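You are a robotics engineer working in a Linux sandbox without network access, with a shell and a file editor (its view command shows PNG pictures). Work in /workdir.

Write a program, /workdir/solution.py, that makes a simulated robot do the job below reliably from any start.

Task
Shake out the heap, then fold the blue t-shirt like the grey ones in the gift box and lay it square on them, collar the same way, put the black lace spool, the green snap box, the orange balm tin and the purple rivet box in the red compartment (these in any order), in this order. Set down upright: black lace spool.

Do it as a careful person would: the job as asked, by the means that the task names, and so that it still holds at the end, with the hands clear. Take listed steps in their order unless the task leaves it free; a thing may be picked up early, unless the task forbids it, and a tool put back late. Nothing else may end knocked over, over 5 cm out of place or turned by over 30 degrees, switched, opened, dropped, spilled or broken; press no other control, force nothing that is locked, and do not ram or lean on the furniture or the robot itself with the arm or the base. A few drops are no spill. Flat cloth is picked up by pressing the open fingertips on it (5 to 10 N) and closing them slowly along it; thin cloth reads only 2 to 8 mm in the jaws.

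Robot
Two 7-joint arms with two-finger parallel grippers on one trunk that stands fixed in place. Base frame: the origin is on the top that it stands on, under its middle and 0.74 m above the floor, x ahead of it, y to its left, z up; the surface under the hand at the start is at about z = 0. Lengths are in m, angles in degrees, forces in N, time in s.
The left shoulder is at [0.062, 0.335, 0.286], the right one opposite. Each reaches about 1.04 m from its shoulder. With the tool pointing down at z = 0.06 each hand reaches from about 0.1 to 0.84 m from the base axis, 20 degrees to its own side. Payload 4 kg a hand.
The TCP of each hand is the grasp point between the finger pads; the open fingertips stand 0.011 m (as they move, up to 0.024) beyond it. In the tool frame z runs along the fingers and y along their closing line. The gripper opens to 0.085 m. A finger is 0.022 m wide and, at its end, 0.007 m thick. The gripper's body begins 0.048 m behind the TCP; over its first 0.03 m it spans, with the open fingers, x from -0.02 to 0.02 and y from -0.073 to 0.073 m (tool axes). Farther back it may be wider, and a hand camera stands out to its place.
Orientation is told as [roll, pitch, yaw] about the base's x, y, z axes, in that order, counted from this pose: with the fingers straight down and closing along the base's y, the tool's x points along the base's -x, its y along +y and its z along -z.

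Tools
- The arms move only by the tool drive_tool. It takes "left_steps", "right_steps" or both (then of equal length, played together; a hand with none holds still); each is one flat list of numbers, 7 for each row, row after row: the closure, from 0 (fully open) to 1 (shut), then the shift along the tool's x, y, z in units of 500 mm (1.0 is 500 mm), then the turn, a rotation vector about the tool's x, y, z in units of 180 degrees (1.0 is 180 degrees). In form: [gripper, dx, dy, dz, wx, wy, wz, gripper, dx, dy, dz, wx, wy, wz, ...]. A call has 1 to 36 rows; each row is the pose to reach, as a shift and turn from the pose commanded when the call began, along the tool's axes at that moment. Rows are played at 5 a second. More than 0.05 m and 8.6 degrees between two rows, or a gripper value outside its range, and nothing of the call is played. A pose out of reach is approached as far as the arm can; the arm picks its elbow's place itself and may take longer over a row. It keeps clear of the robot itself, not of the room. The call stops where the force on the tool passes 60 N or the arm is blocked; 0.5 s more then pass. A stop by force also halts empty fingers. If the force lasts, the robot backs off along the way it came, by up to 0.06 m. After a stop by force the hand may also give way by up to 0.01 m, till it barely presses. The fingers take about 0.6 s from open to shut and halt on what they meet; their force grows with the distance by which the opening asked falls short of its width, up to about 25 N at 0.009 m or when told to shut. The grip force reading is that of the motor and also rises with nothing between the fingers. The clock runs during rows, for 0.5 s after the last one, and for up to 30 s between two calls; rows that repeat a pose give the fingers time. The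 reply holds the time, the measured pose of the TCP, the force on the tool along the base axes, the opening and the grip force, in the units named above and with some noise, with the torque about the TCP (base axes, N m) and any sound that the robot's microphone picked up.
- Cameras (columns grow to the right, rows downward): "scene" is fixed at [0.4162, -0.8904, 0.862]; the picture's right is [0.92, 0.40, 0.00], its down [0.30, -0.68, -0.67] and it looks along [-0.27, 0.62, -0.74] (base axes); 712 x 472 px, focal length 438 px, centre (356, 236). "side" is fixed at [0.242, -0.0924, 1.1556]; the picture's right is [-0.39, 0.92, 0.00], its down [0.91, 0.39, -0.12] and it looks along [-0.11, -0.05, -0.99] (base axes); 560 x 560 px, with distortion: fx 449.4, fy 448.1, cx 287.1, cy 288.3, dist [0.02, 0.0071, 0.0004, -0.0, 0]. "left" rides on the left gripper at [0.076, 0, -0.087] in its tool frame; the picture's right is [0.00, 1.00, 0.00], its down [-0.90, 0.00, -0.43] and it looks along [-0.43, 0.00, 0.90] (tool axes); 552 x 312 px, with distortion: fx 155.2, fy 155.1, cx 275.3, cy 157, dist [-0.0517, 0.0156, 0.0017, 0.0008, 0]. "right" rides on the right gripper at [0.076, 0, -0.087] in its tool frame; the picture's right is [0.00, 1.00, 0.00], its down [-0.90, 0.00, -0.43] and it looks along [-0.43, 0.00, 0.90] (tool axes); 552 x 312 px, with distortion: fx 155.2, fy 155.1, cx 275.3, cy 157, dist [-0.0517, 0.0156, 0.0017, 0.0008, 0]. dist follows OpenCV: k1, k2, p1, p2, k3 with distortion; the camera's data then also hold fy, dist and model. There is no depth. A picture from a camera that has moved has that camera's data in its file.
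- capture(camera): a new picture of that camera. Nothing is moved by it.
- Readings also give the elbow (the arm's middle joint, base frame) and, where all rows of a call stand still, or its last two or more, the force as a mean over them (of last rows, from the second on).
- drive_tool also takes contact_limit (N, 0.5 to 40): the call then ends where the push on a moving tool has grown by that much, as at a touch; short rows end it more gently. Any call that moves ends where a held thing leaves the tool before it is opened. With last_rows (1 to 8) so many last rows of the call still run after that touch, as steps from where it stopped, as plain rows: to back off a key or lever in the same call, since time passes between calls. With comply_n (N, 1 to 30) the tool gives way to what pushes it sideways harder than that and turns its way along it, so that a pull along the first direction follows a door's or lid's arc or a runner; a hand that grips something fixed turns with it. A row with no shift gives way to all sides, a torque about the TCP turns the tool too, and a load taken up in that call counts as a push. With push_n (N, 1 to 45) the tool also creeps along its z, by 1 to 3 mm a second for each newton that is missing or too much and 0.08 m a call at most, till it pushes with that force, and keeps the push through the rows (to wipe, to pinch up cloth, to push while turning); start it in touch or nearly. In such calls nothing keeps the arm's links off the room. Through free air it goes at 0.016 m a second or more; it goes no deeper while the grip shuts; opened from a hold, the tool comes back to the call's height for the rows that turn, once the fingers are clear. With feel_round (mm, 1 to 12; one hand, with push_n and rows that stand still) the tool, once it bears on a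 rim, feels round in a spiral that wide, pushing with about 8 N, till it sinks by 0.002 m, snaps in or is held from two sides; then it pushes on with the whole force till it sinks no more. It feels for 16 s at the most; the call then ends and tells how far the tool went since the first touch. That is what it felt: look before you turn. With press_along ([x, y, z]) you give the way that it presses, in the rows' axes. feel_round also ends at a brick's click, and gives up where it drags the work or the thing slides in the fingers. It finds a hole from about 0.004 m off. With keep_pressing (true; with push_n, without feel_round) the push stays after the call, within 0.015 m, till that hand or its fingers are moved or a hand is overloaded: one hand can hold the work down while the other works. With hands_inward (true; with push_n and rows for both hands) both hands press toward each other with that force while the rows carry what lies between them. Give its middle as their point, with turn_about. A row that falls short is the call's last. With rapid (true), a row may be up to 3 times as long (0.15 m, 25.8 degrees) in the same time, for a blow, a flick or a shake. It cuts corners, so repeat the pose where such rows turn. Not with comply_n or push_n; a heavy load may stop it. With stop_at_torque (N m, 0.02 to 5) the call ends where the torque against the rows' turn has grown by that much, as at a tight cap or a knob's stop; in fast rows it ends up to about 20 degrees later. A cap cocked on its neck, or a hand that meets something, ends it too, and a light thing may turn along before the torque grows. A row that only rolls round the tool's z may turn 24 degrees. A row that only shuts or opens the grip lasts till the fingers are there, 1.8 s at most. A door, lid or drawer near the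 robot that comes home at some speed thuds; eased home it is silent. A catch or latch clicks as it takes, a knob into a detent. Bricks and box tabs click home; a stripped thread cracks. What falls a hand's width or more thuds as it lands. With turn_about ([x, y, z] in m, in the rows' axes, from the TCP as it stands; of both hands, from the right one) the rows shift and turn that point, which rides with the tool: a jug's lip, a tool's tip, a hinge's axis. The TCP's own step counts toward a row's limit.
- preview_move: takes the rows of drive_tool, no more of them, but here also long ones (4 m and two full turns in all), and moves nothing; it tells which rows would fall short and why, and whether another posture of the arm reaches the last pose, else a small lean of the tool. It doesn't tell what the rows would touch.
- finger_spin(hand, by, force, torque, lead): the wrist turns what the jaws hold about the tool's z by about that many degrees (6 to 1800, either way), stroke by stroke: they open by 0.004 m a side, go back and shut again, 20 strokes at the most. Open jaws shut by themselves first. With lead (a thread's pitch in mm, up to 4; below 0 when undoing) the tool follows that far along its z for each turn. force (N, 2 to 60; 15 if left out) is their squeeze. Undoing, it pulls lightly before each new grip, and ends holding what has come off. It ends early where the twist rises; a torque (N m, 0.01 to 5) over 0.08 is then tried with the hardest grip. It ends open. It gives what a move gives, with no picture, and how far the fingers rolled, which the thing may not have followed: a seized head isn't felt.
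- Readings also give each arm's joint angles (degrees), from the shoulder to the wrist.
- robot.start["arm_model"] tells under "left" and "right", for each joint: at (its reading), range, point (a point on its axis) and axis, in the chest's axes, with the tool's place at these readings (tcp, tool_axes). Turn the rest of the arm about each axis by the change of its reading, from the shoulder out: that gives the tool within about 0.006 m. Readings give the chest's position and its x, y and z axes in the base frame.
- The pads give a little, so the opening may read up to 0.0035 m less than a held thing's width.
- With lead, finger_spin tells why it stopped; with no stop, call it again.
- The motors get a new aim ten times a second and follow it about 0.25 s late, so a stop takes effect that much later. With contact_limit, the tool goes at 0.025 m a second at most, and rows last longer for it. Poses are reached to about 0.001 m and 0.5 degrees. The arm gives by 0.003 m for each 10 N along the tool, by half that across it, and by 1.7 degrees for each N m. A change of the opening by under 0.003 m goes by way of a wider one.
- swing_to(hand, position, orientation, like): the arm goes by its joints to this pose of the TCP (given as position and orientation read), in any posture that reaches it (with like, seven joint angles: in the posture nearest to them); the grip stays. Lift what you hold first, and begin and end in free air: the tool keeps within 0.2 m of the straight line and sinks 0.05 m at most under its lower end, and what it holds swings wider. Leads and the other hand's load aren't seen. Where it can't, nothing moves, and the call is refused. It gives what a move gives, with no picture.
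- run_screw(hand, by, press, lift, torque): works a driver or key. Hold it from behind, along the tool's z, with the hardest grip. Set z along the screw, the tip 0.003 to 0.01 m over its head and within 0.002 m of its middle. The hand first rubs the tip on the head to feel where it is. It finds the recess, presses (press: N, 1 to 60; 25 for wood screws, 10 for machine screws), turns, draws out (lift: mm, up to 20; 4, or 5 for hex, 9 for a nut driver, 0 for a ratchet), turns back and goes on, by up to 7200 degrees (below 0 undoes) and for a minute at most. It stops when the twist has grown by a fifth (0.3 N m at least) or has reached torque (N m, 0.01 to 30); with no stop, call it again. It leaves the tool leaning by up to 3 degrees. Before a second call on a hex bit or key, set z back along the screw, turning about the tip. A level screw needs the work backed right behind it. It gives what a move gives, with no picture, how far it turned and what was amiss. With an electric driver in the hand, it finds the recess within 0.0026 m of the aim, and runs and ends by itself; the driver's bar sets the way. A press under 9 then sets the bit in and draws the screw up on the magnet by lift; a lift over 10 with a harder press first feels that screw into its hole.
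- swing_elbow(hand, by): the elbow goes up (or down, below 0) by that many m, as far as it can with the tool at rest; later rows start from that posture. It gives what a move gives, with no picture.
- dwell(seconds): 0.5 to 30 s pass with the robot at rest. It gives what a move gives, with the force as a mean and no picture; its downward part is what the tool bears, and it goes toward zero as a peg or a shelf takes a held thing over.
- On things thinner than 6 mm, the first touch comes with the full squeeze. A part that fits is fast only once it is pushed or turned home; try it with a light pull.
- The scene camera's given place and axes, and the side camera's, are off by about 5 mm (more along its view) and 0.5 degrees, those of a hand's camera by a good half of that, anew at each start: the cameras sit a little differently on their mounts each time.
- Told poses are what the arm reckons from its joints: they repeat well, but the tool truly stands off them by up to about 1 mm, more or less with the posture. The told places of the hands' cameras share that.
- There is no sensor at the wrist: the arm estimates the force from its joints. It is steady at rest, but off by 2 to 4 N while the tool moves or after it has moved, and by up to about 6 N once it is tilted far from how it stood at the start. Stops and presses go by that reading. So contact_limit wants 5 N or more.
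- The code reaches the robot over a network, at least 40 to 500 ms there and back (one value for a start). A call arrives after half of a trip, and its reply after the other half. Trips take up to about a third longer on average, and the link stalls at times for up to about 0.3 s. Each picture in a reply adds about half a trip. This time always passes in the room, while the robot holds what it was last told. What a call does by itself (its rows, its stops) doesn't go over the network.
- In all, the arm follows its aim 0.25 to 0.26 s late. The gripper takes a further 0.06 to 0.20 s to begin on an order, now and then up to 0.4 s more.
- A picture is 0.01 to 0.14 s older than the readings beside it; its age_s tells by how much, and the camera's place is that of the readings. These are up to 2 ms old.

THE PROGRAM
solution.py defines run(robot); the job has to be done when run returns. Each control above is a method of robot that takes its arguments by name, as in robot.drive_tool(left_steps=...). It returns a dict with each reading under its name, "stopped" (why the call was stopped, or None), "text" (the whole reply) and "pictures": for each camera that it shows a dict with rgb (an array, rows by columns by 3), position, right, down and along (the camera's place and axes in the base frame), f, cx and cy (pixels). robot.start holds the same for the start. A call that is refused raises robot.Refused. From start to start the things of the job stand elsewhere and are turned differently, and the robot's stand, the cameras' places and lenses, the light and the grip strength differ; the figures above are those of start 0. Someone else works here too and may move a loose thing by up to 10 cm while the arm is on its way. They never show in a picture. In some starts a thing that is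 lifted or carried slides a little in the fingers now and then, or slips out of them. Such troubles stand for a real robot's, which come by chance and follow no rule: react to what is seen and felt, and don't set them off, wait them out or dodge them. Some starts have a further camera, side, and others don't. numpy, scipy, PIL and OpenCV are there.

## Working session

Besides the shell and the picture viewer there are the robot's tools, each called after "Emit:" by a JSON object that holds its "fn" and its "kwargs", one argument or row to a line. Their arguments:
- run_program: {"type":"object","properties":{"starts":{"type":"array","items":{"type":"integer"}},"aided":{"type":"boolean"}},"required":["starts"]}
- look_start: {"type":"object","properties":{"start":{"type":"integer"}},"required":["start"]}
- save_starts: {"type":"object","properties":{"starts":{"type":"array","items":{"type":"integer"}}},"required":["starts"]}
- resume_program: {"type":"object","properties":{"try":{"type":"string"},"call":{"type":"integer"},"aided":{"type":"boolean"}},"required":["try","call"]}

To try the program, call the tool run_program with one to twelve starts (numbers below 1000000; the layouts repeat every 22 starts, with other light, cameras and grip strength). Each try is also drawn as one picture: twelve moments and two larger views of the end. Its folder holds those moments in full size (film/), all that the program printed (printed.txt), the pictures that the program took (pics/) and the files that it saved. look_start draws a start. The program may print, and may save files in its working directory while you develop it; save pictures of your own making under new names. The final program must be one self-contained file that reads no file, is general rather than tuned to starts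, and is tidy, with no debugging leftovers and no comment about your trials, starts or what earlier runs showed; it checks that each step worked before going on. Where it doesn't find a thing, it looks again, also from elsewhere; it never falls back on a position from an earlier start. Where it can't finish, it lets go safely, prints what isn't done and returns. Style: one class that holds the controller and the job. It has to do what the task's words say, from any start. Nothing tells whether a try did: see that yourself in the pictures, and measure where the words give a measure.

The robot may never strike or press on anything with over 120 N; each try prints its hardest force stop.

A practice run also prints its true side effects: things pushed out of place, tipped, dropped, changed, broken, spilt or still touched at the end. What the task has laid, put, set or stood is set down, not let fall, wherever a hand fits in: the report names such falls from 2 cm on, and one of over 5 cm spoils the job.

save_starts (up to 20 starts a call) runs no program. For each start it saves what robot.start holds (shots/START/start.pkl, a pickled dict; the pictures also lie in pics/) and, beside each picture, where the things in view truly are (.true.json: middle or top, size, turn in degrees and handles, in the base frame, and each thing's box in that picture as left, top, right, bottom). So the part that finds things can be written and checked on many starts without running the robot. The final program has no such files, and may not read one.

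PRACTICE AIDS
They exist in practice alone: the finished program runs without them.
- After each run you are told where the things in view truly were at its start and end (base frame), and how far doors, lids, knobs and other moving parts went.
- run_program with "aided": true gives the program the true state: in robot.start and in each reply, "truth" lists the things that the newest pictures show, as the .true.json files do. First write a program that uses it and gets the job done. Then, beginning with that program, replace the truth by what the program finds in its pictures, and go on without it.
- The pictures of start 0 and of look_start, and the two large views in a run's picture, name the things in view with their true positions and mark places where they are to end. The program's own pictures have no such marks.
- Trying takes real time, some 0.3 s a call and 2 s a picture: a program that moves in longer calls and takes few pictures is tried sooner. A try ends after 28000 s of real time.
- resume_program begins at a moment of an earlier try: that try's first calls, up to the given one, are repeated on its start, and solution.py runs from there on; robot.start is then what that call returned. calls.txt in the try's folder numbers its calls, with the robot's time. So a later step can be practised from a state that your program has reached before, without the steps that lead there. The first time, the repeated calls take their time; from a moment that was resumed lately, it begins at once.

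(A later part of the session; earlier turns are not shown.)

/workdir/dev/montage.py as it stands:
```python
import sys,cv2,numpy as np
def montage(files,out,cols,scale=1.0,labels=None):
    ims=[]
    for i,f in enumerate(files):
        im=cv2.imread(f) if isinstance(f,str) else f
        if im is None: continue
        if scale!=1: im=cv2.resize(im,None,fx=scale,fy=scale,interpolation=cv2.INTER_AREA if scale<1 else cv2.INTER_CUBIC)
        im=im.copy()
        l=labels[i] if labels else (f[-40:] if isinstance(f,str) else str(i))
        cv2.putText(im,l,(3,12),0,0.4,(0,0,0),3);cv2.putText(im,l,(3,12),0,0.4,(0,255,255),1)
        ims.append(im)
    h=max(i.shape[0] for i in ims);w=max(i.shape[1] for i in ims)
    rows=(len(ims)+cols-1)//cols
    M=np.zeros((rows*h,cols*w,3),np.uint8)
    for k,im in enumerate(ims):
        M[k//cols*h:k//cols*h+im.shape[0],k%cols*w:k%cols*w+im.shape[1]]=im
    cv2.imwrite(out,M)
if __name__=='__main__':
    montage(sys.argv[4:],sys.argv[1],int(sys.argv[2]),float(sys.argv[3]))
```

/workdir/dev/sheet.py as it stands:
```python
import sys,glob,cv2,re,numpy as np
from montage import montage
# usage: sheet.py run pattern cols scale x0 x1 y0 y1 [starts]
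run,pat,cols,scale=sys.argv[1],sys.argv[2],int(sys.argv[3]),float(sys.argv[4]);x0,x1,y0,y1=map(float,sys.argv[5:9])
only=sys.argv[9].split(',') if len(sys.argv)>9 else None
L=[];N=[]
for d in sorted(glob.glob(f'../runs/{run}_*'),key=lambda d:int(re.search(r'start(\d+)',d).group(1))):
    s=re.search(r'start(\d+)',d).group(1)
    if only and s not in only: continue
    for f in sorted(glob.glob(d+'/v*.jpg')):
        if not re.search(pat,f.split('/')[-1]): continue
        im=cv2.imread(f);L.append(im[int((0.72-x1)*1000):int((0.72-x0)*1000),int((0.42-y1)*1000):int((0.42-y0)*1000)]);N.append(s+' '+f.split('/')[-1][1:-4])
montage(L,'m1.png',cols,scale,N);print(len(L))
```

```bash
cd /workdir/dev; for s in 0 1 2 3 5 7 11 12 14 17; do echo "== $s"; grep -E "STATE|STOP|NOT THERE|REFUSED" ../runs/006_start$s/log.txt | grep -v "touch\|contact" | cut -c1-330; done; python3 sheet.py 006 state 7 0.33 0.1 0.72 -0.55 0.3 0,1,2,3,5
```

```text
== 0
STATE 0 misfit 2.484 open 0.074 up False [0.268, -0.119, -45.36, 90.023, 0.0]
#30 drive t=105.1/718  | l [0.4137 0.1623 0.497] [-91 3 -2] F[-1.0 -2.0 0.5] w0.004 g24.9 q[11 11 -18 60 3 106 62] | r [0.4086 -0.3242 0.4955] [-90 2 1] F[0.2 3.7 -0.7] w0.0045 g24.4 q[-9 6 -10 66 0 106 -91] STOP stopped in row 2 (right hand): the force on the tool changed by as much as was asked; the commanded pose now lies on 
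STATE 1 misfit 0.134 open 0.496 up True [0.653, -0.085, -259.158, 263.887, 0.021]
#44 drive t=140.8/930  | l [0.4837 0.0453 0.5534] [-69 16 -10] F[-1.4 -0.6 -0.7] w0.0032 g7.1 q[29 21 -12 38 7 103 33] | r [0.3383 -0.2026 0.5584] [59 11 5] F[0.4 0.6 0.3] w0.0035 g24.6 q[-13 -5 -32 64 -4 107 39] STOP stopped in row 15 (left hand): the arm was blocked; the commanded pose is now the measured one
#46 drive t=145.5/958  | l [0.483 0.057 0.5534] [-69 16 -10] F[0.3 1.1 -1.7] w0.0032 g6.7 q[27 19 -13 40 6 103 34] | r [0.3383 -0.2151 0.559] [59 11 5] F[0.9 0.4 -1.3] w0.0035 g24.7 q[-14 -5 -29 65 -4 108 42] STOP stopped in row 8 (left hand): the arm was blocked; the commanded pose is now the measured one
STATE 2 misfit 0.119 open 0.845 up False [0.492, -0.057, 21.116, -9.06, 0.171]
STATE 3 misfit 0.116 open 0.814 up False [0.497, -0.104, -243.476, 242.337, 0.152]
#72 drive t=222.2/1345  | l [0.4681 0.0595 0.5483] [-113 13 -9] F[-0.2 1.5 -2.2] w0.0032 g24.4 q[21 21 -26 39 12 106 74] | r [0.3525 -0.2194 0.5612] [67 11 5] F[1.5 0.7 0.2] w0.0029 g18.1 q[42 -4 19 64 2 108 45] STOP stopped in row 16 (left hand): the arm was blocked (forearm on something outside); the commanded pose is now the 
#74 drive t=226.6/1378  | l [0.4665 0.0669 0.5489] [-113 13 -9] F[0.3 1.2 -2.1] w0.0032 g24.2 q[20 20 -27 40 12 106 74] | r [0.3514 -0.2264 0.5612] [67 12 5] F[1.6 1.3 0.6] w0.0029 g18.8 q[39 -5 17 64 2 108 46] STOP stopped in row 8 (left hand): the arm was blocked; the commanded pose is now the measured one
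STATE 4 misfit 0.147 open 0.759 up True [0.527, -0.049, 19.779, -24.673, 0.137]
#86 drive t=254.5/1530  | l [0.4741 0.0379 0.5496] [-120 13 -10] F[-0.9 -0.2 -2.6] w0.0045 g16.7 q[24 23 -27 35 14 107 79] | r [0.3461 -0.1979 0.5539] [60 11 6] F[0.5 0.7 -0.2] w0.0045 g17.8 q[60 -6 31 66 4 106 32] STOP stopped in row 17 (left hand): the arm was blocked; the commanded pose is now the measured one
STATE 5 misfit 0.101 open 0.877 up False [0.434, -0.109, -260.072, 179.996, 0.223]
#100 drive t=297.7/1747  | l [0.4742 0.0393 0.5506] [-115 14 -10] F[0.4 0.5 3.1] w0.0029 g10.8 q[23 23 -28 36 14 106 74] | r [0.3557 -0.2025 0.5664] [65 12 6] F[1.4 -0.4 -1.4] w0.004 g25.1 q[40 -4 15 63 1 107 41] STOP stopped in row 17 (left hand): the arm was blocked; the commanded pose is now the measured one
#102 drive t=302.2/1793  | l [0.4727 0.0453 0.5507] [-115 14 -10] F[0.6 0.4 -1.0] w0.0029 g10.7 q[22 22 -28 38 14 105 75] | r [0.3533 -0.2089 0.5681] [65 13 6] F[0.8 1.2 -0.1] w0.004 g24.9 q[37 -4 13 63 0 107 42] STOP stopped in row 8 (left hand): the arm was blocked; the commanded pose is now the measured one
STATE 6 misfit 0.188 open 0.735 up True [0.509, -0.062, 29.37, -25.458, 0.144]
== 1
STATE 0 misfit 1.638 open 0.107 up False [0.168, -0.263, -27.211, 270.02, 0.0]
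#30 drive t=97.9/688  | l [0.4139 0.1817 0.4959] [-90 3 -2] F[0.5 -4.4 -0.7] w0.0043 g5.9 q[9 10 -18 61 3 106 65] | r [0.4111 -0.3431 0.4962] [-90 2 1] F[0.5 2.1 1.0] w0.004 g22.7 q[8 6 14 65 -3 107 -85] STOP stopped in row 2 (left hand): the force on the tool changed by as much as was asked; the commanded pose now lies on the r
STATE 1 misfit 0.134 open 0.515 up False [0.603, -0.179, -135.455, 130.653, 0.021]
#40 drive t=120.3/798  | l [0.6333 0.1098 0.0581] [-51 3 -4] F[-1.1 -0.1 1.1] w0.0425 g0.1 q[16 52 -8 72 6 51 27] | r [0.3826 -0.1488 0.0571] [41 -1 -1] F[2.4 -1.5 -0.3] w0.0428 g0.1 q[21 33 -11 119 13 30 0] STOP stopped in row 10 (left hand): the force on the tool passed its limit at 60 N (the readings are from after the stop);
STATE 2 misfit 0.178 open 0.745 up True [0.516, -0.141, 264.328, -262.053, 0.129]
#58 drive t=170.2/1137  | l [0.3404 -0.0185 0.5494] [-53 8 -10] F[0.8 -2.0 -0.9] w0.004 g4.9 q[46 15 -9 45 3 107 0] | r [0.4684 -0.1853 0.5447] [-53 12 4] F[1.3 -0.3 0.8] w0.0031 g3.9 q[30 12 16 50 -4 106 -69] STOP stopped in row 15 (right hand): the arm was blocked (hand on something outside); the commanded pose is now the meas
#60 drive t=174.7/1163  | l [0.34 -0.0129 0.5472] [-52 8 -10] F[-0.1 -1.4 -2.5] w0.004 g5.4 q[44 14 -11 46 3 107 -1] | r [0.4672 -0.1903 0.545] [-53 12 4] F[1.6 -0.3 -0.1] w0.0031 g3.3 q[28 12 14 50 -4 106 -69] STOP stopped in row 8 (right hand): the arm was blocked; the commanded pose is now the measured one
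STATE 3 misfit 0.176 open 0.595 up False [0.478, -0.169, -261.754, 177.396, 0.09]
STATE 4 misfit 0.124 open 0.648 up True [0.554, -0.091, -228.321, 229.542, 0.089]
#86 drive t=247.2/1624  | l [0.4335 0.0726 0.5459] [-95 11 -8] F[1.3 1.2 -0.9] w0.0037 g22.8 q[22 16 -21 44 8 107 56] | r [0.4008 -0.2329 0.5739] [88 14 5] F[1.9 -1.1 5.0] w0.004 g5.3 q[20 1 6 56 -1 108 73] STOP stopped in row 15 (left hand): the arm was blocked; the commanded pose is now the measured one
STATE 5 misfit 0.199 open 0.724 up False [0.503, -0.043, 13.971, -16.855, 0.154]
#101 drive t=289.4/1843  | l [0.4089 0.0744 0.5418] [-90 10 -7] F[-0.3 -1.4 -0.5] w0.0028 g4.0 q[32 13 -8 49 3 106 52] | r [0.4101 -0.2364 0.5422] [-89 9 3] F[1.1 0.1 0.5] w0.0031 g22.6 q[44 4 35 60 -4 108 -100] STOP stopped in row 1 (right hand): the arm was blocked; the commanded pose is now the measured one
#102 drive t=290.5/1849  | l [0.4084 0.0717 0.5445] [-90 9 -7] F[0.2 -1.6 -0.6] w0.0028 g3.8 q[32 14 -8 48 2 107 52] | r [0.4102 -0.236 0.5424] [-90 9 3] F[1.3 0.9 0.8] w0.0031 g23.1 q[45 4 35 60 -4 108 -102] STOP stopped in row 1 (left hand): the arm was blocked; the commanded pose is now the measured one
STATE 6 misfit 0.219 open 0.673 up True [0.523, -0.088, 237.614, -237.023, 0.122]
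== 2
STATE 0 misfit 2.2 open 0.082 up True [0.128, -0.235, 680.494, -90.013, 0.0]
STATE 1 misfit 0.075 open 0.647 up True [0.573, -0.079, -218.373, 221.478, 0.063]
#43 drive t=124.8/785  | l [0.4214 0.0717 0.5445] [-92 10 -7] F[0.1 1.0 -2.4] w0.0017 g20.8 q[21 16 -25 46 8 107 52] | r [0.3976 -0.232 0.57] [85 13 4] F[0.0 1.1 0.7] w0.0044 g5.0 q[-2 2 -19 56 1 108 69] STOP stopped in row 15 (right hand): the arm was blocked; the commanded pose is now the measured one
#45 drive t=128.9/813  | l [0.4187 0.0783 0.545] [-92 10 -7] F[1.0 0.7 -1.4] w0.0017 g20.6 q[20 15 -25 47 8 107 52] | r [0.3961 -0.2371 0.5707] [85 13 4] F[-1.2 -0.7 -0.5] w0.0044 g5.6 q[-2 1 -18 57 0 108 70] STOP stopped in row 8 (left hand): the arm was blocked; the commanded pose is now the measured one
STATE 2 misfit 0.175 open 0.747 up False [0.49, -0.049, 18.908, -16.477, 0.153]
STATE 3 misfit 0.167 open 0.696 up True [0.526, -0.106, 241.375, -237.431, 0.119]
STATE 4 misfit 0.099 open 0.822 up False [0.511, -0.097, 0.396, -0.087, 0.126]
#85 drive t=237.3/1430  | l [0.3029 0.0211 0.5494] [-44 8 -10] F[0.7 -1.1 -0.7] w0.004 g4.1 q[54 7 3 55 -1 106 -7] | r [0.5132 -0.1816 0.5459] [-53 12 4] F[-0.2 -0.2 0.4] w0.0044 g21.3 q[15 20 -6 39 3 109 -72] STOP stopped in row 16 (right hand): the arm was blocked; the commanded pose is now the measured one
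#87 drive t=240.2/1449  | l [0.2979 0.0219 0.5497] [-44 8 -10] F[0.4 1.6 -0.6] w0.004 g4.9 q[54 6 2 56 0 105 -8] | r [0.5159 -0.1824 0.5456] [-53 12 4] F[-1.9 0.0 0.2] w0.0044 g20.9 q[15 20 -6 38 3 109 -72] STOP stopped in row 5 (right hand): the arm was blocked; the commanded pose is now the measured one
STATE 5 misfit 0.083 open 0.963 up False [0.425, -0.086, 100.308, 2.62, 1.019]
== 3
STATE 0 misfit 1.682 open 0.104 up False [0.168, -0.054, -329.991, 90.099, 0.0]
#30 drive t=101.1/764  | l [0.4141 0.1304 0.4968] [-90 3 -2] F[0.7 -3.8 -0.8] w0.0048 g41.9 q[18 13 -16 57 4 107 58] | r [0.4083 -0.2943 0.498] [-90 2 1] F[1.0 1.6 -0.5] w0.006 g13.6 q[-8 6 -16 65 1 107 -97] STOP stopped in row 1 (left hand): the force on the tool changed by as much as was asked; the commanded pose now lies on t
STATE 1 misfit 0.391 open 0.294 up False [0.682, -0.17, 251.157, 89.463, 0.002]
STATE 2 misfit 0.155 open 0.497 up False [0.66, -0.548, 374.076, -41.917, -0.02]
#68 drive t=197.7/1396  | l [0.4051 0.1832 0.4968] [-90 3 -2] F[0.8 -4.0 1.5] w0.0048 g41.9 q[10 8 -16 63 2 105 65] | r [0.4107 -0.3438 0.4981] [-90 2 1] F[0.4 1.2 0.9] w0.0031 g36.0 q[-34 9 -39 64 5 108 -93] STOP stopped in row 2 (left hand): the force on the tool changed by as much as was asked; the commanded pose now lies on 
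STATE 3 misfit 0.221 open 0.465 up False [0.677, -0.119, -314.257, 309.753, -0.012]
STATE 4 misfit 0.078 open 0.74 up True [0.555, -0.117, -138.896, 138.66, 0.091]
#105 drive t=296.4/1965  | l [0.3805 0.0718 0.5616] [-79 11 -9] F[2.1 -0.3 1.3] w0.0031 g41.7 q[31 9 -10 51 2 106 39] | r [0.4419 -0.2359 0.5427] [101 11 4] F[-0.5 -1.0 1.4] w0.0036 g13.3 q[-34 20 -84 54 28 110 67] STOP stopped in row 15 (right hand): the arm was blocked; the commanded pose is now the measured one
#107 drive t=300.4/1981  | l [0.3787 0.0784 0.5624] [-79 11 -9] F[2.5 0.0 1.3] w0.0031 g41.6 q[30 8 -11 51 2 106 40] | r [0.4405 -0.2401 0.543] [101 11 4] F[0.5 -2.1 -1.9] w0.0036 g13.8 q[-36 19 -83 55 26 109 68] STOP stopped in row 8 (right hand): the arm was blocked; the commanded pose is now the measured one
STATE 5 misfit 0.17 open 0.72 up False [0.536, -0.136, -21.078, 19.848, 0.122]
#119 drive t=331.5/2098  | l [0.3708 -0.0007 0.2776] [-90 0 -5] F[2.9 1.3 1.9] w0.0024 g35.7 q[34 20 -15 88 2 69 42] | r [0.3612 -0.1726 0.2858] [88 4 7] F[-0.7 -0.2 1.3] w0.0036 g11.1 q[-33 6 -60 108 1 62 61] STOP stopped in row 7 (right hand): the force on the tool passed its limit at 60 N (the readings are from after the stop
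STATE 6 misfit 0.165 open 0.63 up True [0.435, -0.142, -259.375, 168.04, 0.085]
NOT THERE
== 5
STATE 0 misfit 1.69 open 0.104 up False [0.16, -0.261, 689.728, -90.009, 0.0]
#30 drive t=94.7/765  | l [0.4117 0.1281 0.4968] [-90 3 -2] F[-0.3 -3.5 -0.4] w0.0041 g43.1 q[17 14 -19 56 4 107 57] | r [0.4126 -0.2894 0.4974] [-90 1 1] F[-0.3 4.3 0.5] w0.006 g22.4 q[13 7 10 64 -2 108 -94] STOP stopped in row 2 (left hand): the force on the tool changed by as much as was asked; the commanded pose now lies on 
STATE 1 misfit 0.271 open 0.4 up False [0.662, -0.135, 313.528, 49.322, -0.004]
#54 drive t=162.5/1279  | l [0.4102 0.1844 0.4962] [-90 3 -2] F[1.0 -2.7 0.0] w0.0053 g42.8 q[12 9 -13 62 2 105 66] | r [0.4134 -0.3437 0.4978] [-90 1 0] F[-0.2 4.4 0.8] w0.0036 g27.8 q[5 6 10 64 -2 108 -86] STOP stopped in row 2 (left hand): the force on the tool changed by as much as was asked; the commanded pose now lies on t
STATE 2 misfit 0.141 open 0.518 up False [0.657, -0.087, -309.613, 310.168, -0.011]
#78 drive t=224.6/1701  | l [0.4095 0.1005 0.5] [-90 5 -4] F[2.7 -3.6 0.1] w0.0043 g42.6 q[24 13 -13 57 3 104 54] | r [0.4091 -0.2615 0.4957] [-89 2 1] F[0.9 5.1 -0.5] w0.0043 g40.0 q[12 6 2 65 -1 107 -99] STOP stopped in row 1 (left hand): the force on the tool changed by as much as was asked; the commanded pose now lies on the
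STATE 3 misfit 0.121 open 0.514 up False [0.489, -0.081, -264.877, 51.602, 0.004]
#92 drive t=259.1/1889  | l [0.3165 -0.0035 0.5496] [-55 9 -10] F[0.3 0.1 -0.1] w0.0041 g42.5 q[49 10 -6 51 2 105 2] | r [0.506 -0.1637 0.5471] [-40 13 5] F[0.2 0.8 -0.4] w0.0024 g31.9 q[20 18 0 41 0 106 -60] STOP stopped in row 17 (right hand): the force on the tool passed its limit at 60 N (the readings are from after the stop
#94 drive t=262.3/1904  | l [0.3152 0.0023 0.5498] [-55 9 -11] F[1.1 1.5 0.4] w0.0041 g42.7 q[47 9 -6 52 2 105 2] | r [0.5044 -0.1702 0.5471] [-40 13 5] F[0.7 0.9 -0.4] w0.0024 g32.0 q[19 17 0 42 -1 106 -60] STOP stopped in row 5 (right hand): the arm was blocked; the commanded pose is now the measured one
STATE 4 misfit 0.159 open 0.49 up False [0.444, -0.06, 465.477, 20.651, 0.001]
#102 drive t=283.1/1967  | l [0.6504 -0.0135 0.1022] [-59 10 -12] F[0.8 0.4 0.3] w0.0427 g0.0 q[27 51 0 67 -8 48 36] | r [0.6308 -0.2514 0.0901] [102 0 -5] F[-0.1 0.6 -4.3] w0.0427 g0.1 q[-3 51 -26 74 28 62 73] STOP stopped in row 15 (left hand): the force on the tool passed its limit at 60 N (the readings are from after the sto
STATE 5 misfit 0.171 open 0.745 up True [0.486, -0.079, -119.389, 232.088, 0.142]
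#120 drive t=346.8/2227  | l [0.3195 0.0374 0.5696] [-52 9 -10] F[2.9 1.7 -0.1] w0.0036 g17.1 q[46 7 -4 51 1 108 3] | r [0.5099 -0.1948 0.5483] [-65 15 4] F[-0.2 1.8 -1.8] w0.0031 g17.9 q[11 16 -11 44 4 105 -84] STOP stopped in row 17 (right hand): the arm was blocked (forearm on something outside); the commanded pose is now the
#122 drive t=349.8/2242  | l [0.3191 0.0421 0.5688] [-52 9 -10] F[0.4 0.7 -1.2] w0.0036 g16.5 q[44 6 -5 52 1 108 4] | r [0.5072 -0.1999 0.5482] [-66 15 4] F[1.2 -0.4 -2.2] w0.0031 g18.1 q[10 16 -10 45 4 105 -84] STOP stopped in row 5 (right hand): the arm was blocked (forearm on something outside); the commanded pose is now the 
STATE 6 misfit 0.219 open 0.725 up False [0.509, -0.072, 19.354, -18.816, 0.147]
#139 drive t=401.0/2430  | l [0.6446 -0.2545 0.1423] [-69 8 -31] F[1.3 1.0 0.9] w0.0427 g0.1 q[37 65 -5 36 -17 55 38] STOP stopped in row 12 (left hand): the force on the tool passed its limit at 60 N (the readings are from after the stop); the commanded pose is now the measured one
NOT THERE
== 7
STATE 0 misfit 1.808 open 0.098 up False [0.181, -0.234, -23.486, 270.101, 0.001]
STATE 1 misfit 0.073 open 0.659 up True [0.602, -0.055, -294.412, 294.006, 0.041]
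#43 drive t=148.4/872  | l [0.4202 0.0877 0.5454] [-93 10 -7] F[1.3 1.4 1.5] w0.0035 g9.0 q[18 14 -25 48 7 106 55] | r [0.3983 -0.2457 0.5517] [87 11 3] F[-0.1 1.7 1.1] w0.0063 g18.5 q[-23 3 -40 59 2 107 71] STOP stopped in row 14 (left hand): the arm was blocked (forearm on something outside); the commanded pose is now the meas
#45 drive t=151.8/902  | l [0.4202 0.0961 0.5452] [-93 10 -7] F[0.0 0.7 0.2] w0.0035 g9.5 q[17 13 -24 49 7 106 56] | r [0.3986 -0.2532 0.5525] [87 11 3] F[2.1 1.3 0.2] w0.0063 g18.2 q[-23 2 -37 60 1 107 73] STOP stopped in row 5 (left hand): the arm was blocked; the commanded pose is now the measured one
STATE 2 misfit 0.154 open 0.799 up False [0.505, -0.091, 106.185, -106.963, 0.155]
#57 drive t=180.8/1049  | l [0.3532 0.0442 0.5459] [-68 8 -9] F[-0.8 1.9 2.2] w0.0035 g24.7 q[31 10 -18 52 4 106 21] | r [0.4573 -0.2195 0.5434] [-68 11 3] F[0.0 1.1 2.1] w0.0046 g24.9 q[8 11 -10 51 2 107 -85] STOP stopped in row 14 (right hand): the force on the tool passed its limit at 60 N (the readings are from after the sto
#59 drive t=185.4/1080  | l [0.3523 0.0522 0.5445] [-68 8 -8] F[1.0 0.8 1.3] w0.0035 g25.0 q[30 9 -18 54 3 106 22] | r [0.4556 -0.2279 0.5441] [-68 11 3] F[1.5 1.2 0.5] w0.0046 g24.8 q[8 10 -9 53 1 106 -84] STOP stopped in row 8 (right hand): the arm was blocked; the commanded pose is now the measured one
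STATE 3 misfit 0.192 open 0.778 up True [0.489, -0.107, 104.617, -109.317, 0.16]
STATE 4 misfit 0.065 open 0.854 up False [0.511, -0.085, 3.03, -3.517, 0.135]
#85 drive t=259.6/1468  | l [0.3024 0.0159 0.5531] [-41 7 -11] F[-1.6 0.5 1.0] w0.0035 g8.9 q[37 8 -18 54 2 106 -13] | r [0.5164 -0.1714 0.5498] [-41 15 5] F[2.4 0.7 0.0] w0.0038 g25.1 q[21 18 4 42 -1 105 -60] STOP stopped in row 17 (right hand): the arm was blocked; the commanded pose is now the measured one
#87 drive t=263.2/1492  | l [0.2935 0.0154 0.5522] [-41 7 -11] F[1.8 1.9 0.5] w0.0035 g8.7 q[37 7 -19 55 3 105 -14] | r [0.5239 -0.1703 0.55] [-41 15 5] F[-0.5 0.8 2.5] w0.0038 g24.7 q[21 19 4 40 -1 105 -59] STOP stopped in row 5 (right hand): the arm was blocked; the commanded pose is now the measured one
STATE 5 misfit 0.091 open 0.999 up False [0.433, -0.088, 99.345, -0.754, 1.019]
== 11
STATE 0 misfit 2.078 open 0.087 up True [0.105, -0.208, 676.314, -89.974, 0.0]
STATE 1 misfit 0.056 open 0.652 up False [0.576, -0.14, -140.867, 137.282, 0.065]
#43 drive t=133.8/885  | l [0.3837 0.0685 0.5602] [-80 12 -9] F[0.5 0.0 -3.3] w0.0032 g39.2 q[26 10 -18 50 5 106 39] | r [0.4372 -0.2353 0.5436] [100 11 3] F[0.8 -0.7 -5.7] w0.0032 g5.8 q[-10 8 -31 56 5 106 82] STOP stopped in row 15 (right hand): the arm was blocked (hand on something outside); the commanded pose is now the mea
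#45 drive t=136.9/906  | l [0.3833 0.0746 0.5607] [-80 12 -9] F[-0.6 0.6 -0.4] w0.0032 g38.9 q[25 9 -18 52 4 105 39] | r [0.436 -0.2392 0.544] [100 12 3] F[-0.5 -0.6 -0.1] w0.0032 g5.1 q[-11 7 -30 57 4 105 83] STOP stopped in row 5 (right hand): the arm was blocked; the commanded pose is now the measured one
STATE 2 misfit 0.164 open 0.783 up True [0.492, -0.132, -18.591, 18.678, 0.165]
STATE 3 misfit 0.183 open 0.624 up False [0.561, -0.089, 119.262, -117.021, 0.082]
#71 drive t=209.4/1306  | l [0.4436 0.0203 0.5488] [-111 13 -10] F[-0.3 0.4 -0.8] w0.0036 g30.8 q[26 21 -28 39 14 106 66] | r [0.3694 -0.1717 0.5555] [69 10 5] F[0.4 0.8 -1.3] w0.0036 g13.1 q[19 2 -8 60 0 107 42] STOP stopped in row 14 (left hand): the arm was blocked; the commanded pose is now the measured one
#73 drive t=212.6/1332  | l [0.4417 0.0276 0.5488] [-111 13 -10] F[0.0 0.7 -0.1] w0.0036 g30.7 q[25 20 -28 40 13 105 66] | r [0.3692 -0.179 0.5532] [69 10 5] F[0.5 0.8 -1.3] w0.0036 g13.3 q[18 1 -7 61 0 107 43] STOP stopped in row 5 (left hand): the arm was blocked; the commanded pose is now the measured one
#75 drive t=214.4/1345  | l [0.4019 0.0248 0.5502] [-109 12 -10] F[2.1 1.2 4.1] w0.0036 g31.0 q[25 16 -28 46 11 104 61] | r [0.3444 -0.1811 0.5539] [72 11 6] F[1.2 0.5 -0.8] w0.0036 g13.2 q[18 -3 -8 64 -2 106 46] STOP stopped in row 3 (left hand): the arm was blocked; the commanded pose is now the measured one
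STATE 4 misfit 0.202 open 0.568 up True [0.484, -0.136, -251.662, 171.882, 0.048]
#95 drive t=277.6/1708  | l [0.4113 0.1176 0.501] [-90 5 -4] F[2.1 -2.1 -1.7] w0.0048 g29.6 q[17 12 -19 58 3 104 56] | r [0.409 -0.2785 0.4987] [-90 2 1] F[-0.5 5.3 -0.5] w0.0036 g26.0 q[24 6 20 65 -3 107 -95] STOP stopped in row 2 (left hand): the force on the tool changed by as much as was asked; the commanded pose now lies on
STATE 5 misfit 0.128 open 0.591 up False [0.641, -0.119, -115.961, 118.991, 0.035]
#119 drive t=346.0/2072  | l [0.4113 0.1587 0.4981] [-90 3 -2] F[0.0 -0.9 -0.4] w0.004 g39.1 q[15 11 -14 59 3 106 62] | r [0.4117 -0.3199 0.497] [-90 2 0] F[-1.4 2.0 -2.9] w0.004 g10.9 q[13 6 15 65 -2 107 -89] STOP stopped in row 2 (right hand): the force on the tool changed by as much as was asked; the commanded pose now lies o
STATE 6 misfit 0.098 open 0.553 up False [0.643, -0.073, -304.342, 303.097, 0.004]
#133 drive t=384.9/2239  | l [0.3634 0.0186 0.5479] [-65 9 -10] F[0.0 0.7 -0.7] w0.0032 g38.4 q[38 13 -11 49 3 106 18] | r [0.4617 -0.1798 0.5449] [-65 12 5] F[1.6 0.1 -0.9] w0.0032 g11.6 q[26 11 9 51 -2 105 -84] STOP stopped in row 16 (right hand): the arm was blocked; the commanded pose is now the measured one
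#135 drive t=388.7/2254  | l [0.3624 0.0246 0.5477] [-65 9 -10] F[1.3 -0.8 -1.8] w0.0032 g38.5 q[37 12 -12 50 3 105 18] | r [0.4592 -0.1852 0.5452] [-65 12 5] F[0.8 2.4 -2.0] w0.0032 g11.9 q[26 10 9 52 -2 105 -83] STOP stopped in row 5 (right hand): the arm was blocked; the commanded pose is now the measured one
== 12
STATE 0 misfit 2.399 open 0.076 up True [0.139, -0.255, -34.834, 269.987, 0.0]
#13 drive t=50.4/286  | l [0.4265 0.1121 0.3868] [0 0 0] F[0.7 -0.5 1.5] w0.085 g0.0 q[29 16 -2 74 1 91 -31] | r [0.5126 -0.2958 0.274] [-66 12 12] F[-0.4 1.2 -1.7] w0.0 g31.0 q[0 14 6 99 -17 57 -52] STOP stopped in row 17 (right hand): the held thing left the tool; the commanded pose is now the measured one
STATE 1 misfit 0.523 open 0.177 up False [0.709, -0.218, 348.766, 85.19, 0.004]
#33 drive t=104.1/706  | l [0.4107 0.153 0.4948] [-90 3 -2] F[0.4 -4.9 -0.9] w0.0047 g38.2 q[12 11 -19 60 4 106 60] | r [0.4115 -0.3113 0.4973] [-90 2 0] F[0.5 3.4 -1.2] w0.0043 g37.4 q[10 6 9 65 -1 108 -91] STOP stopped in row 2 (right hand): the force on the tool changed by as much as was asked; the commanded pose now lies on 
STATE 2 misfit 0.286 open 0.379 up True [0.706, -0.085, 407.43, -27.168, 0.003]
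STATE 3 misfit 0.088 open 0.73 up True [0.553, -0.119, -136.955, 140.627, 0.091]
#70 drive t=210.9/1393  | l [0.3726 0.0669 0.5472] [-77 9 -8] F[0.9 0.6 1.2] w0.0039 g13.5 q[30 10 -13 52 3 106 35] | r [0.4479 -0.233 0.5432] [104 10 3] F[-0.6 0.4 -1.6] w0.0039 g34.6 q[-2 10 -21 53 4 107 86] STOP stopped in row 14 (right hand): the force on the tool passed its limit at 60 N (the readings are from after the sto
#72 drive t=215.3/1426  | l [0.3715 0.0732 0.5453] [-77 10 -8] F[0.8 0.7 -0.3] w0.0039 g14.1 q[29 9 -14 54 3 105 35] | r [0.4456 -0.2385 0.5438] [103 11 3] F[-0.3 -0.6 -1.6] w0.0039 g34.4 q[-3 8 -20 55 3 106 87] STOP stopped in row 8 (right hand): the arm was blocked; the commanded pose is now the measured one
STATE 4 misfit 0.101 open 0.787 up False [0.518, -0.142, -17.694, 16.03, 0.13]
#84 drive t=248.9/1593  | l [0.3233 0.0367 0.5487] [-54 8 -9] F[-0.3 0.6 -0.6] w0.0039 g11.6 q[36 8 -14 55 2 106 4] | r [0.4935 -0.1984 0.5459] [-54 13 4] F[-1.4 -0.4 -1.7] w0.0039 g37.8 q[24 14 12 46 -5 106 -68] STOP stopped in row 18 (right hand): the arm was blocked; the commanded pose is now the measured one
#86 drive t=253.4/1618  | l [0.3177 0.0381 0.5494] [-53 8 -10] F[1.5 -2.0 -1.0] w0.0039 g11.7 q[36 7 -16 56 2 106 3] | r [0.4969 -0.198 0.5458] [-54 13 4] F[1.2 -0.2 -1.6] w0.0039 g38.0 q[23 15 11 46 -4 106 -68] STOP stopped in row 8 (right hand): the arm was blocked; the commanded pose is now the measured one
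STATE 5 misfit 0.089 open 0.952 up False [0.435, -0.091, 99.685, 2.744, 1.023]
== 14
STATE 0 misfit 1.981 open 0.091 up False [0.135, -0.234, 676.138, -90.002, 0.0]
STATE 1 misfit 0.143 open 0.514 up False [0.651, -0.049, -306.523, 306.888, -0.003]
#43 drive t=125.3/791  | l [0.4381 0.0887 0.5448] [-98 10 -7] F[1.8 0.4 -1.3] w0.0032 g23.8 q[19 16 -23 45 8 108 61] | r [0.3904 -0.2435 0.547] [81 9 2] F[-1.9 -1.4 1.1] w0.0048 g25.7 q[-21 3 -39 60 3 108 65] STOP stopped in row 14 (left hand): the force on the tool passed its limit at 60 N (the readings are from after the stop)
#45 drive t=129.6/823  | l [0.436 0.1008 0.545] [-98 10 -7] F[2.3 0.7 -1.3] w0.0032 g23.6 q[17 15 -23 47 7 107 63] | r [0.3892 -0.2543 0.5471] [82 9 3] F[-2.6 -0.5 0.2] w0.0048 g25.1 q[-20 2 -34 61 1 108 68] STOP stopped in row 8 (left hand): the arm was blocked; the commanded pose is now the measured one
STATE 2 misfit 0.106 open 0.859 up True [0.504, -0.097, 109.961, -108.943, 0.166]
#57 drive t=159.3/970  | l [0.4839 0.053 0.5475] [-118 13 -8] F[2.0 1.3 -1.9] w0.0032 g34.0 q[22 25 -29 33 16 110 78] | r [0.3363 -0.21 0.5518] [62 10 4] F[-1.0 -0.7 2.7] w0.0032 g26.9 q[2 -4 -18 66 -2 107 41] STOP stopped in row 15 (left hand): the force on the tool passed its limit at 60 N (the readings are from after the stop
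#59 drive t=162.4/990  | l [0.4832 0.0595 0.5478] [-118 13 -8] F[1.2 0.0 -0.8] w0.0032 g33.9 q[21 24 -29 34 16 109 79] | r [0.3371 -0.2176 0.5511] [62 10 4] F[-1.3 -1.8 1.1] w0.0032 g26.5 q[2 -5 -16 66 -2 107 43] STOP stopped in row 5 (left hand): the arm was blocked; the commanded pose is now the measured one
STATE 3 misfit 0.153 open 0.708 up False [0.542, -0.044, 15.558, -14.802, 0.106]
#71 drive t=189.7/1134  | l [0.3033 -0.0091 0.5517] [-35 8 -11] F[1.7 1.3 -1.1] w0.0028 g23.2 q[41 11 -19 51 5 106 -23] | r [0.5129 -0.1524 0.5494] [-35 15 5] F[-3.4 -0.5 5.4] w0.0037 g33.4 q[25 18 7 41 -3 105 -54] STOP stopped in row 17 (right hand): the arm was blocked; the commanded pose is now the measured one
#73 drive t=195.0/1165  | l [0.2794 -0.0114 0.552] [-35 8 -11] F[2.0 1.3 -1.8] w0.0028 g23.4 q[42 9 -21 52 5 106 -26] | r [0.5354 -0.1488 0.5494] [-35 15 6] F[-3.0 0.5 0.4] w0.0037 g33.4 q[24 22 7 35 -4 107 -54] STOP stopped in row 8 (right hand): the arm was blocked; the commanded pose is now the measured one
STATE 4 misfit 0.1 open 0.954 up False [0.427, -0.089, 97.454, 4.516, 1.028]
== 17
STATE 0 misfit 1.525 open 0.115 up False [0.104, -0.217, 659.419, -90.061, 0.0]
STATE 1 misfit 0.069 open 0.731 up True [0.537, -0.105, -139.794, 138.564, 0.091]
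#43 drive t=131.9/786  | l [0.3868 0.0677 0.57] [-85 12 -10] F[-1.7 -0.8 -2.5] w0.0036 g26.9 q[26 10 -18 48 5 106 43] | r [0.4401 -0.23 0.5443] [100 11 4] F[-0.1 -0.7 -1.3] w0.0036 g8.1 q[-17 10 -42 55 8 106 79] STOP stopped in row 15 (right hand): the arm was blocked (forearm on something outside); the commanded pose is now the
#45 drive t=134.9/806  | l [0.3808 0.0753 0.5657] [-81 12 -10] F[-0.5 -3.6 -0.1] w0.0036 g27.1 q[25 9 -18 50 4 106 40] | r [0.4382 -0.2364 0.5442] [100 11 4] F[0.0 -1.1 -0.3] w0.0036 g8.6 q[-18 9 -40 56 7 105 81] STOP stopped in row 5 (right hand): the arm was blocked; the commanded pose is now the measured one
STATE 2 misfit 0.123 open 0.886 up False [0.501, -0.139, -18.889, -5.496, 0.198]
#53 drive t=154.9/892  | l [0.3562 0.0712 0.0513] [-1 0 1] F[-1.4 -2.1 -0.9] w0.0428 g0.0 q[42 34 2 115 -2 31 -38] | r [0.6687 0.0654 0.0565] [43 26 24] F[-1.7 -1.7 -1.6] w0.042 g0.1 q[20 55 -18 84 27 10 -8] STOP stopped in row 15 (right hand): the force on the tool passed its limit at 60 N (the readings are from after the stop)
#57 drive t=178.8/1033  | l [0.3006 0.0214 0.566] [-40 10 -12] F[-0.3 -1.6 1.9] w0.0044 g33.3 q[48 6 -5 54 1 106 -12] | r [0.533 -0.1621 0.549] [-14 15 5] F[0.2 -1.8 1.0] w0.0032 g4.9 q[20 22 1 36 0 107 -33] STOP stopped in row 18 (right hand): the arm was blocked (hand on something outside); the commanded pose is now the measur
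STATE 3 misfit 0.16 open 0.846 up False [0.459, -0.076, -106.399, 107.05, 0.19]
STATE 4 misfit 0.084 open 0.885 up False [0.509, -0.081, -0.903, 1.009, 0.137]
#85 drive t=251.8/1445  | l [0.2982 0.0169 0.5521] [-44 8 -10] F[-1.1 -1.7 0.9] w0.004 g8.1 q[63 6 14 55 -2 106 -7] | r [0.5138 -0.1748 0.5489] [-44 15 4] F[0.1 -2.2 -1.4] w0.0048 g33.0 q[16 18 -7 42 4 105 -64] STOP stopped in row 16 (right hand): the arm was blocked (forearm on something outside); the commanded pose is now the 
#86 drive t=252.7/1452  | l [0.298 0.0172 0.5511] [-44 8 -10] F[-0.4 -2.1 0.7] w0.004 g8.4 q[63 6 14 56 -2 106 -7] | r [0.514 -0.1747 0.5489] [-44 15 4] F[0.9 -1.8 -1.7] w0.0048 g33.0 q[16 17 -7 42 4 105 -64] STOP stopped in row 1 (right hand): the arm was blocked; the commanded pose is now the measured one
#87 drive t=253.7/1459  | l [0.2961 0.012 0.5517] [-41 8 -11] F[-0.1 -2.0 -1.2] w0.004 g8.2 q[64 6 13 55 -2 105 -10] | r [0.5158 -0.1699 0.5491] [-42 15 5] F[0.4 -1.7 -2.3] w0.0048 g32.4 q[16 18 -7 42 4 105 -63] STOP stopped in row 2 (right hand): the arm was blocked; the commanded pose is now the measured one
#88 drive t=257.3/1485  | l [0.2952 0.013 0.5526] [-41 8 -11] F[0.8 -1.4 1.3] w0.004 g8.2 q[60 6 9 56 -2 105 -11] | r [0.5138 -0.1699 0.5496] [-42 15 5] F[0.5 -1.8 -1.7] w0.0048 g32.4 q[16 18 -7 42 3 104 -63] STOP stopped in row 8 (right hand): the arm was blocked; the commanded pose is now the measured one
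STATE 5 misfit 0.131 open 0.91 up True [0.463, -0.095, 95.589, -2.126, 1.002]
#100 drive t=291.9/1654  | l [0.3766 0.0452 0.546] [-53 10 -8] F[-0.6 -1.1 0.0] w0.0036 g32.8 q[44 11 2 50 0 106 12] | r [0.4453 -0.2146 0.5457] [87 13 4] F[0.9 -0.4 -0.6] w0.0048 g32.7 q[-7 9 -30 55 6 104 66] STOP stopped in row 23 (right hand): the arm was blocked; the commanded pose is now the measured one
STATE 6 misfit 0.17 open 0.763 up False [0.414, -0.123, -257.805, 89.035, 0.142]
34
```

View /workdir/dev/m1.png

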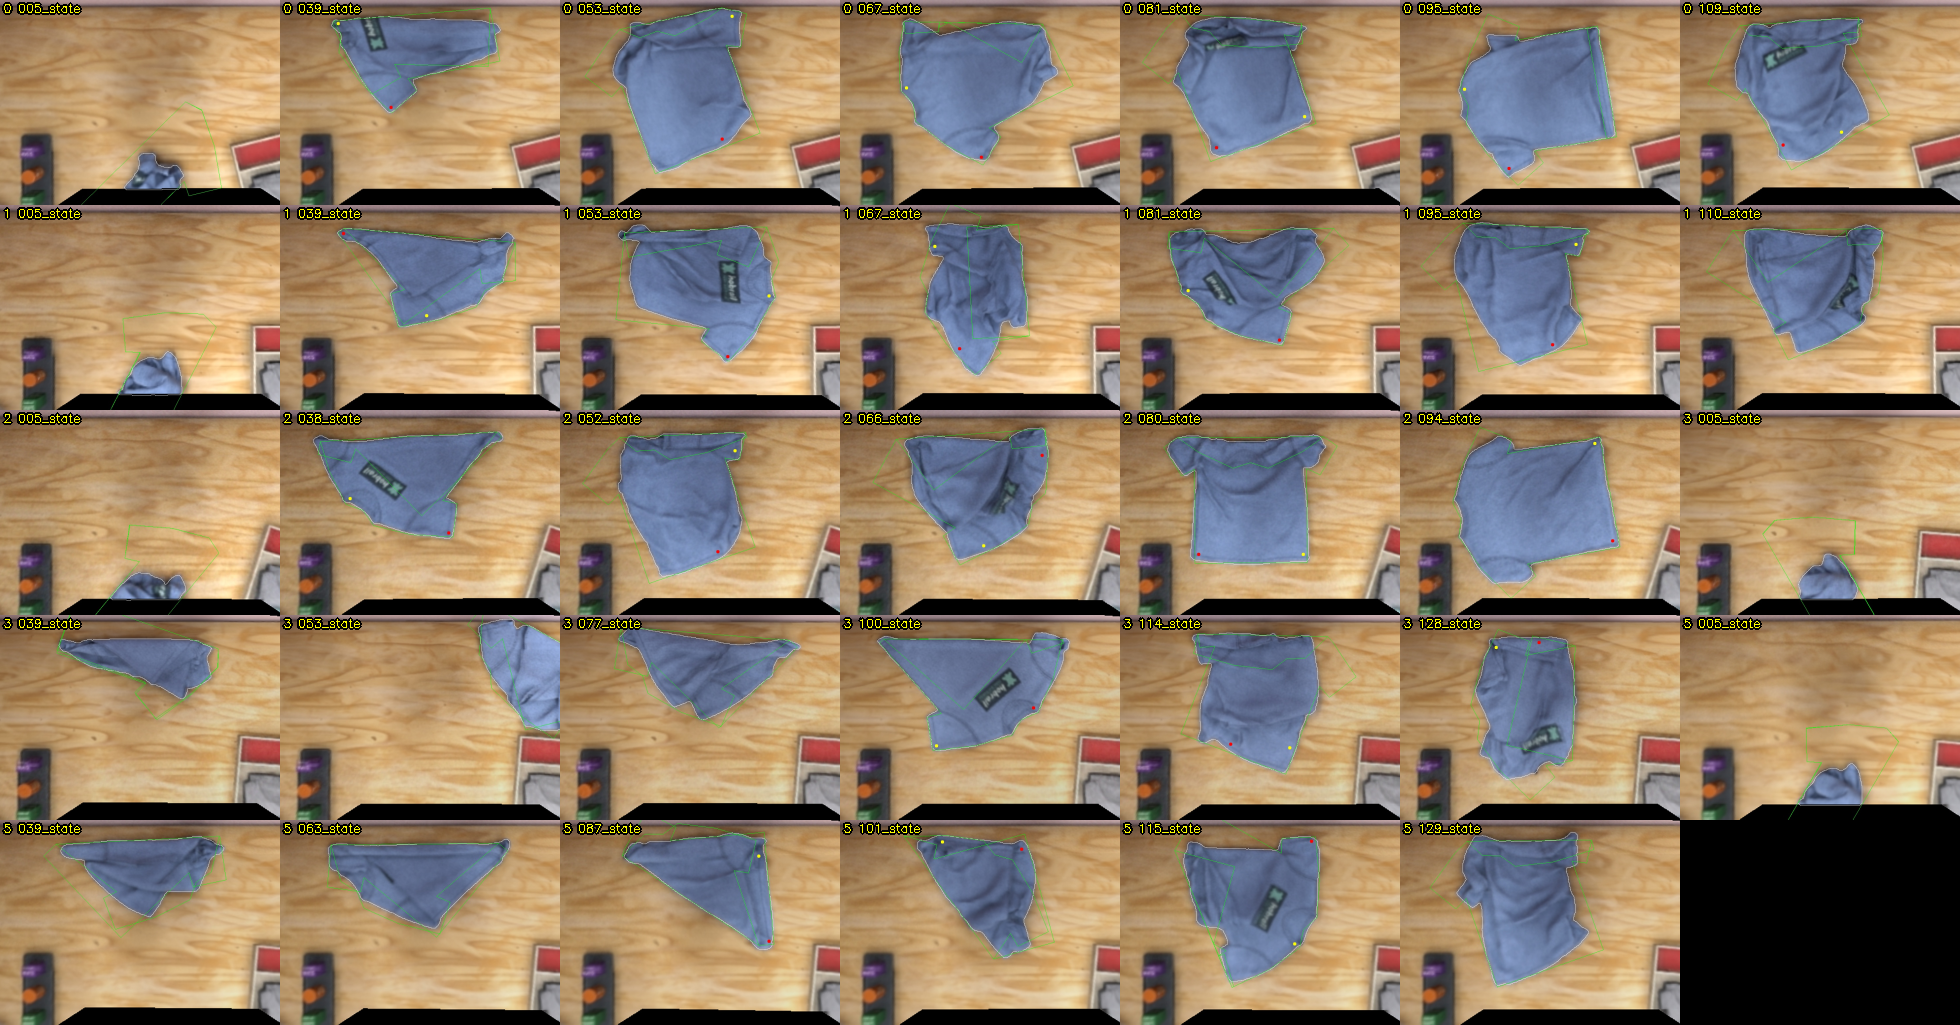

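```bash
cd /workdir/dev && python3 sheet.py 006 '^v(?!005).*state' 6 0.38 0.12 0.72 -0.5 0.28 7,11,12,14,17
```

```text
26
```

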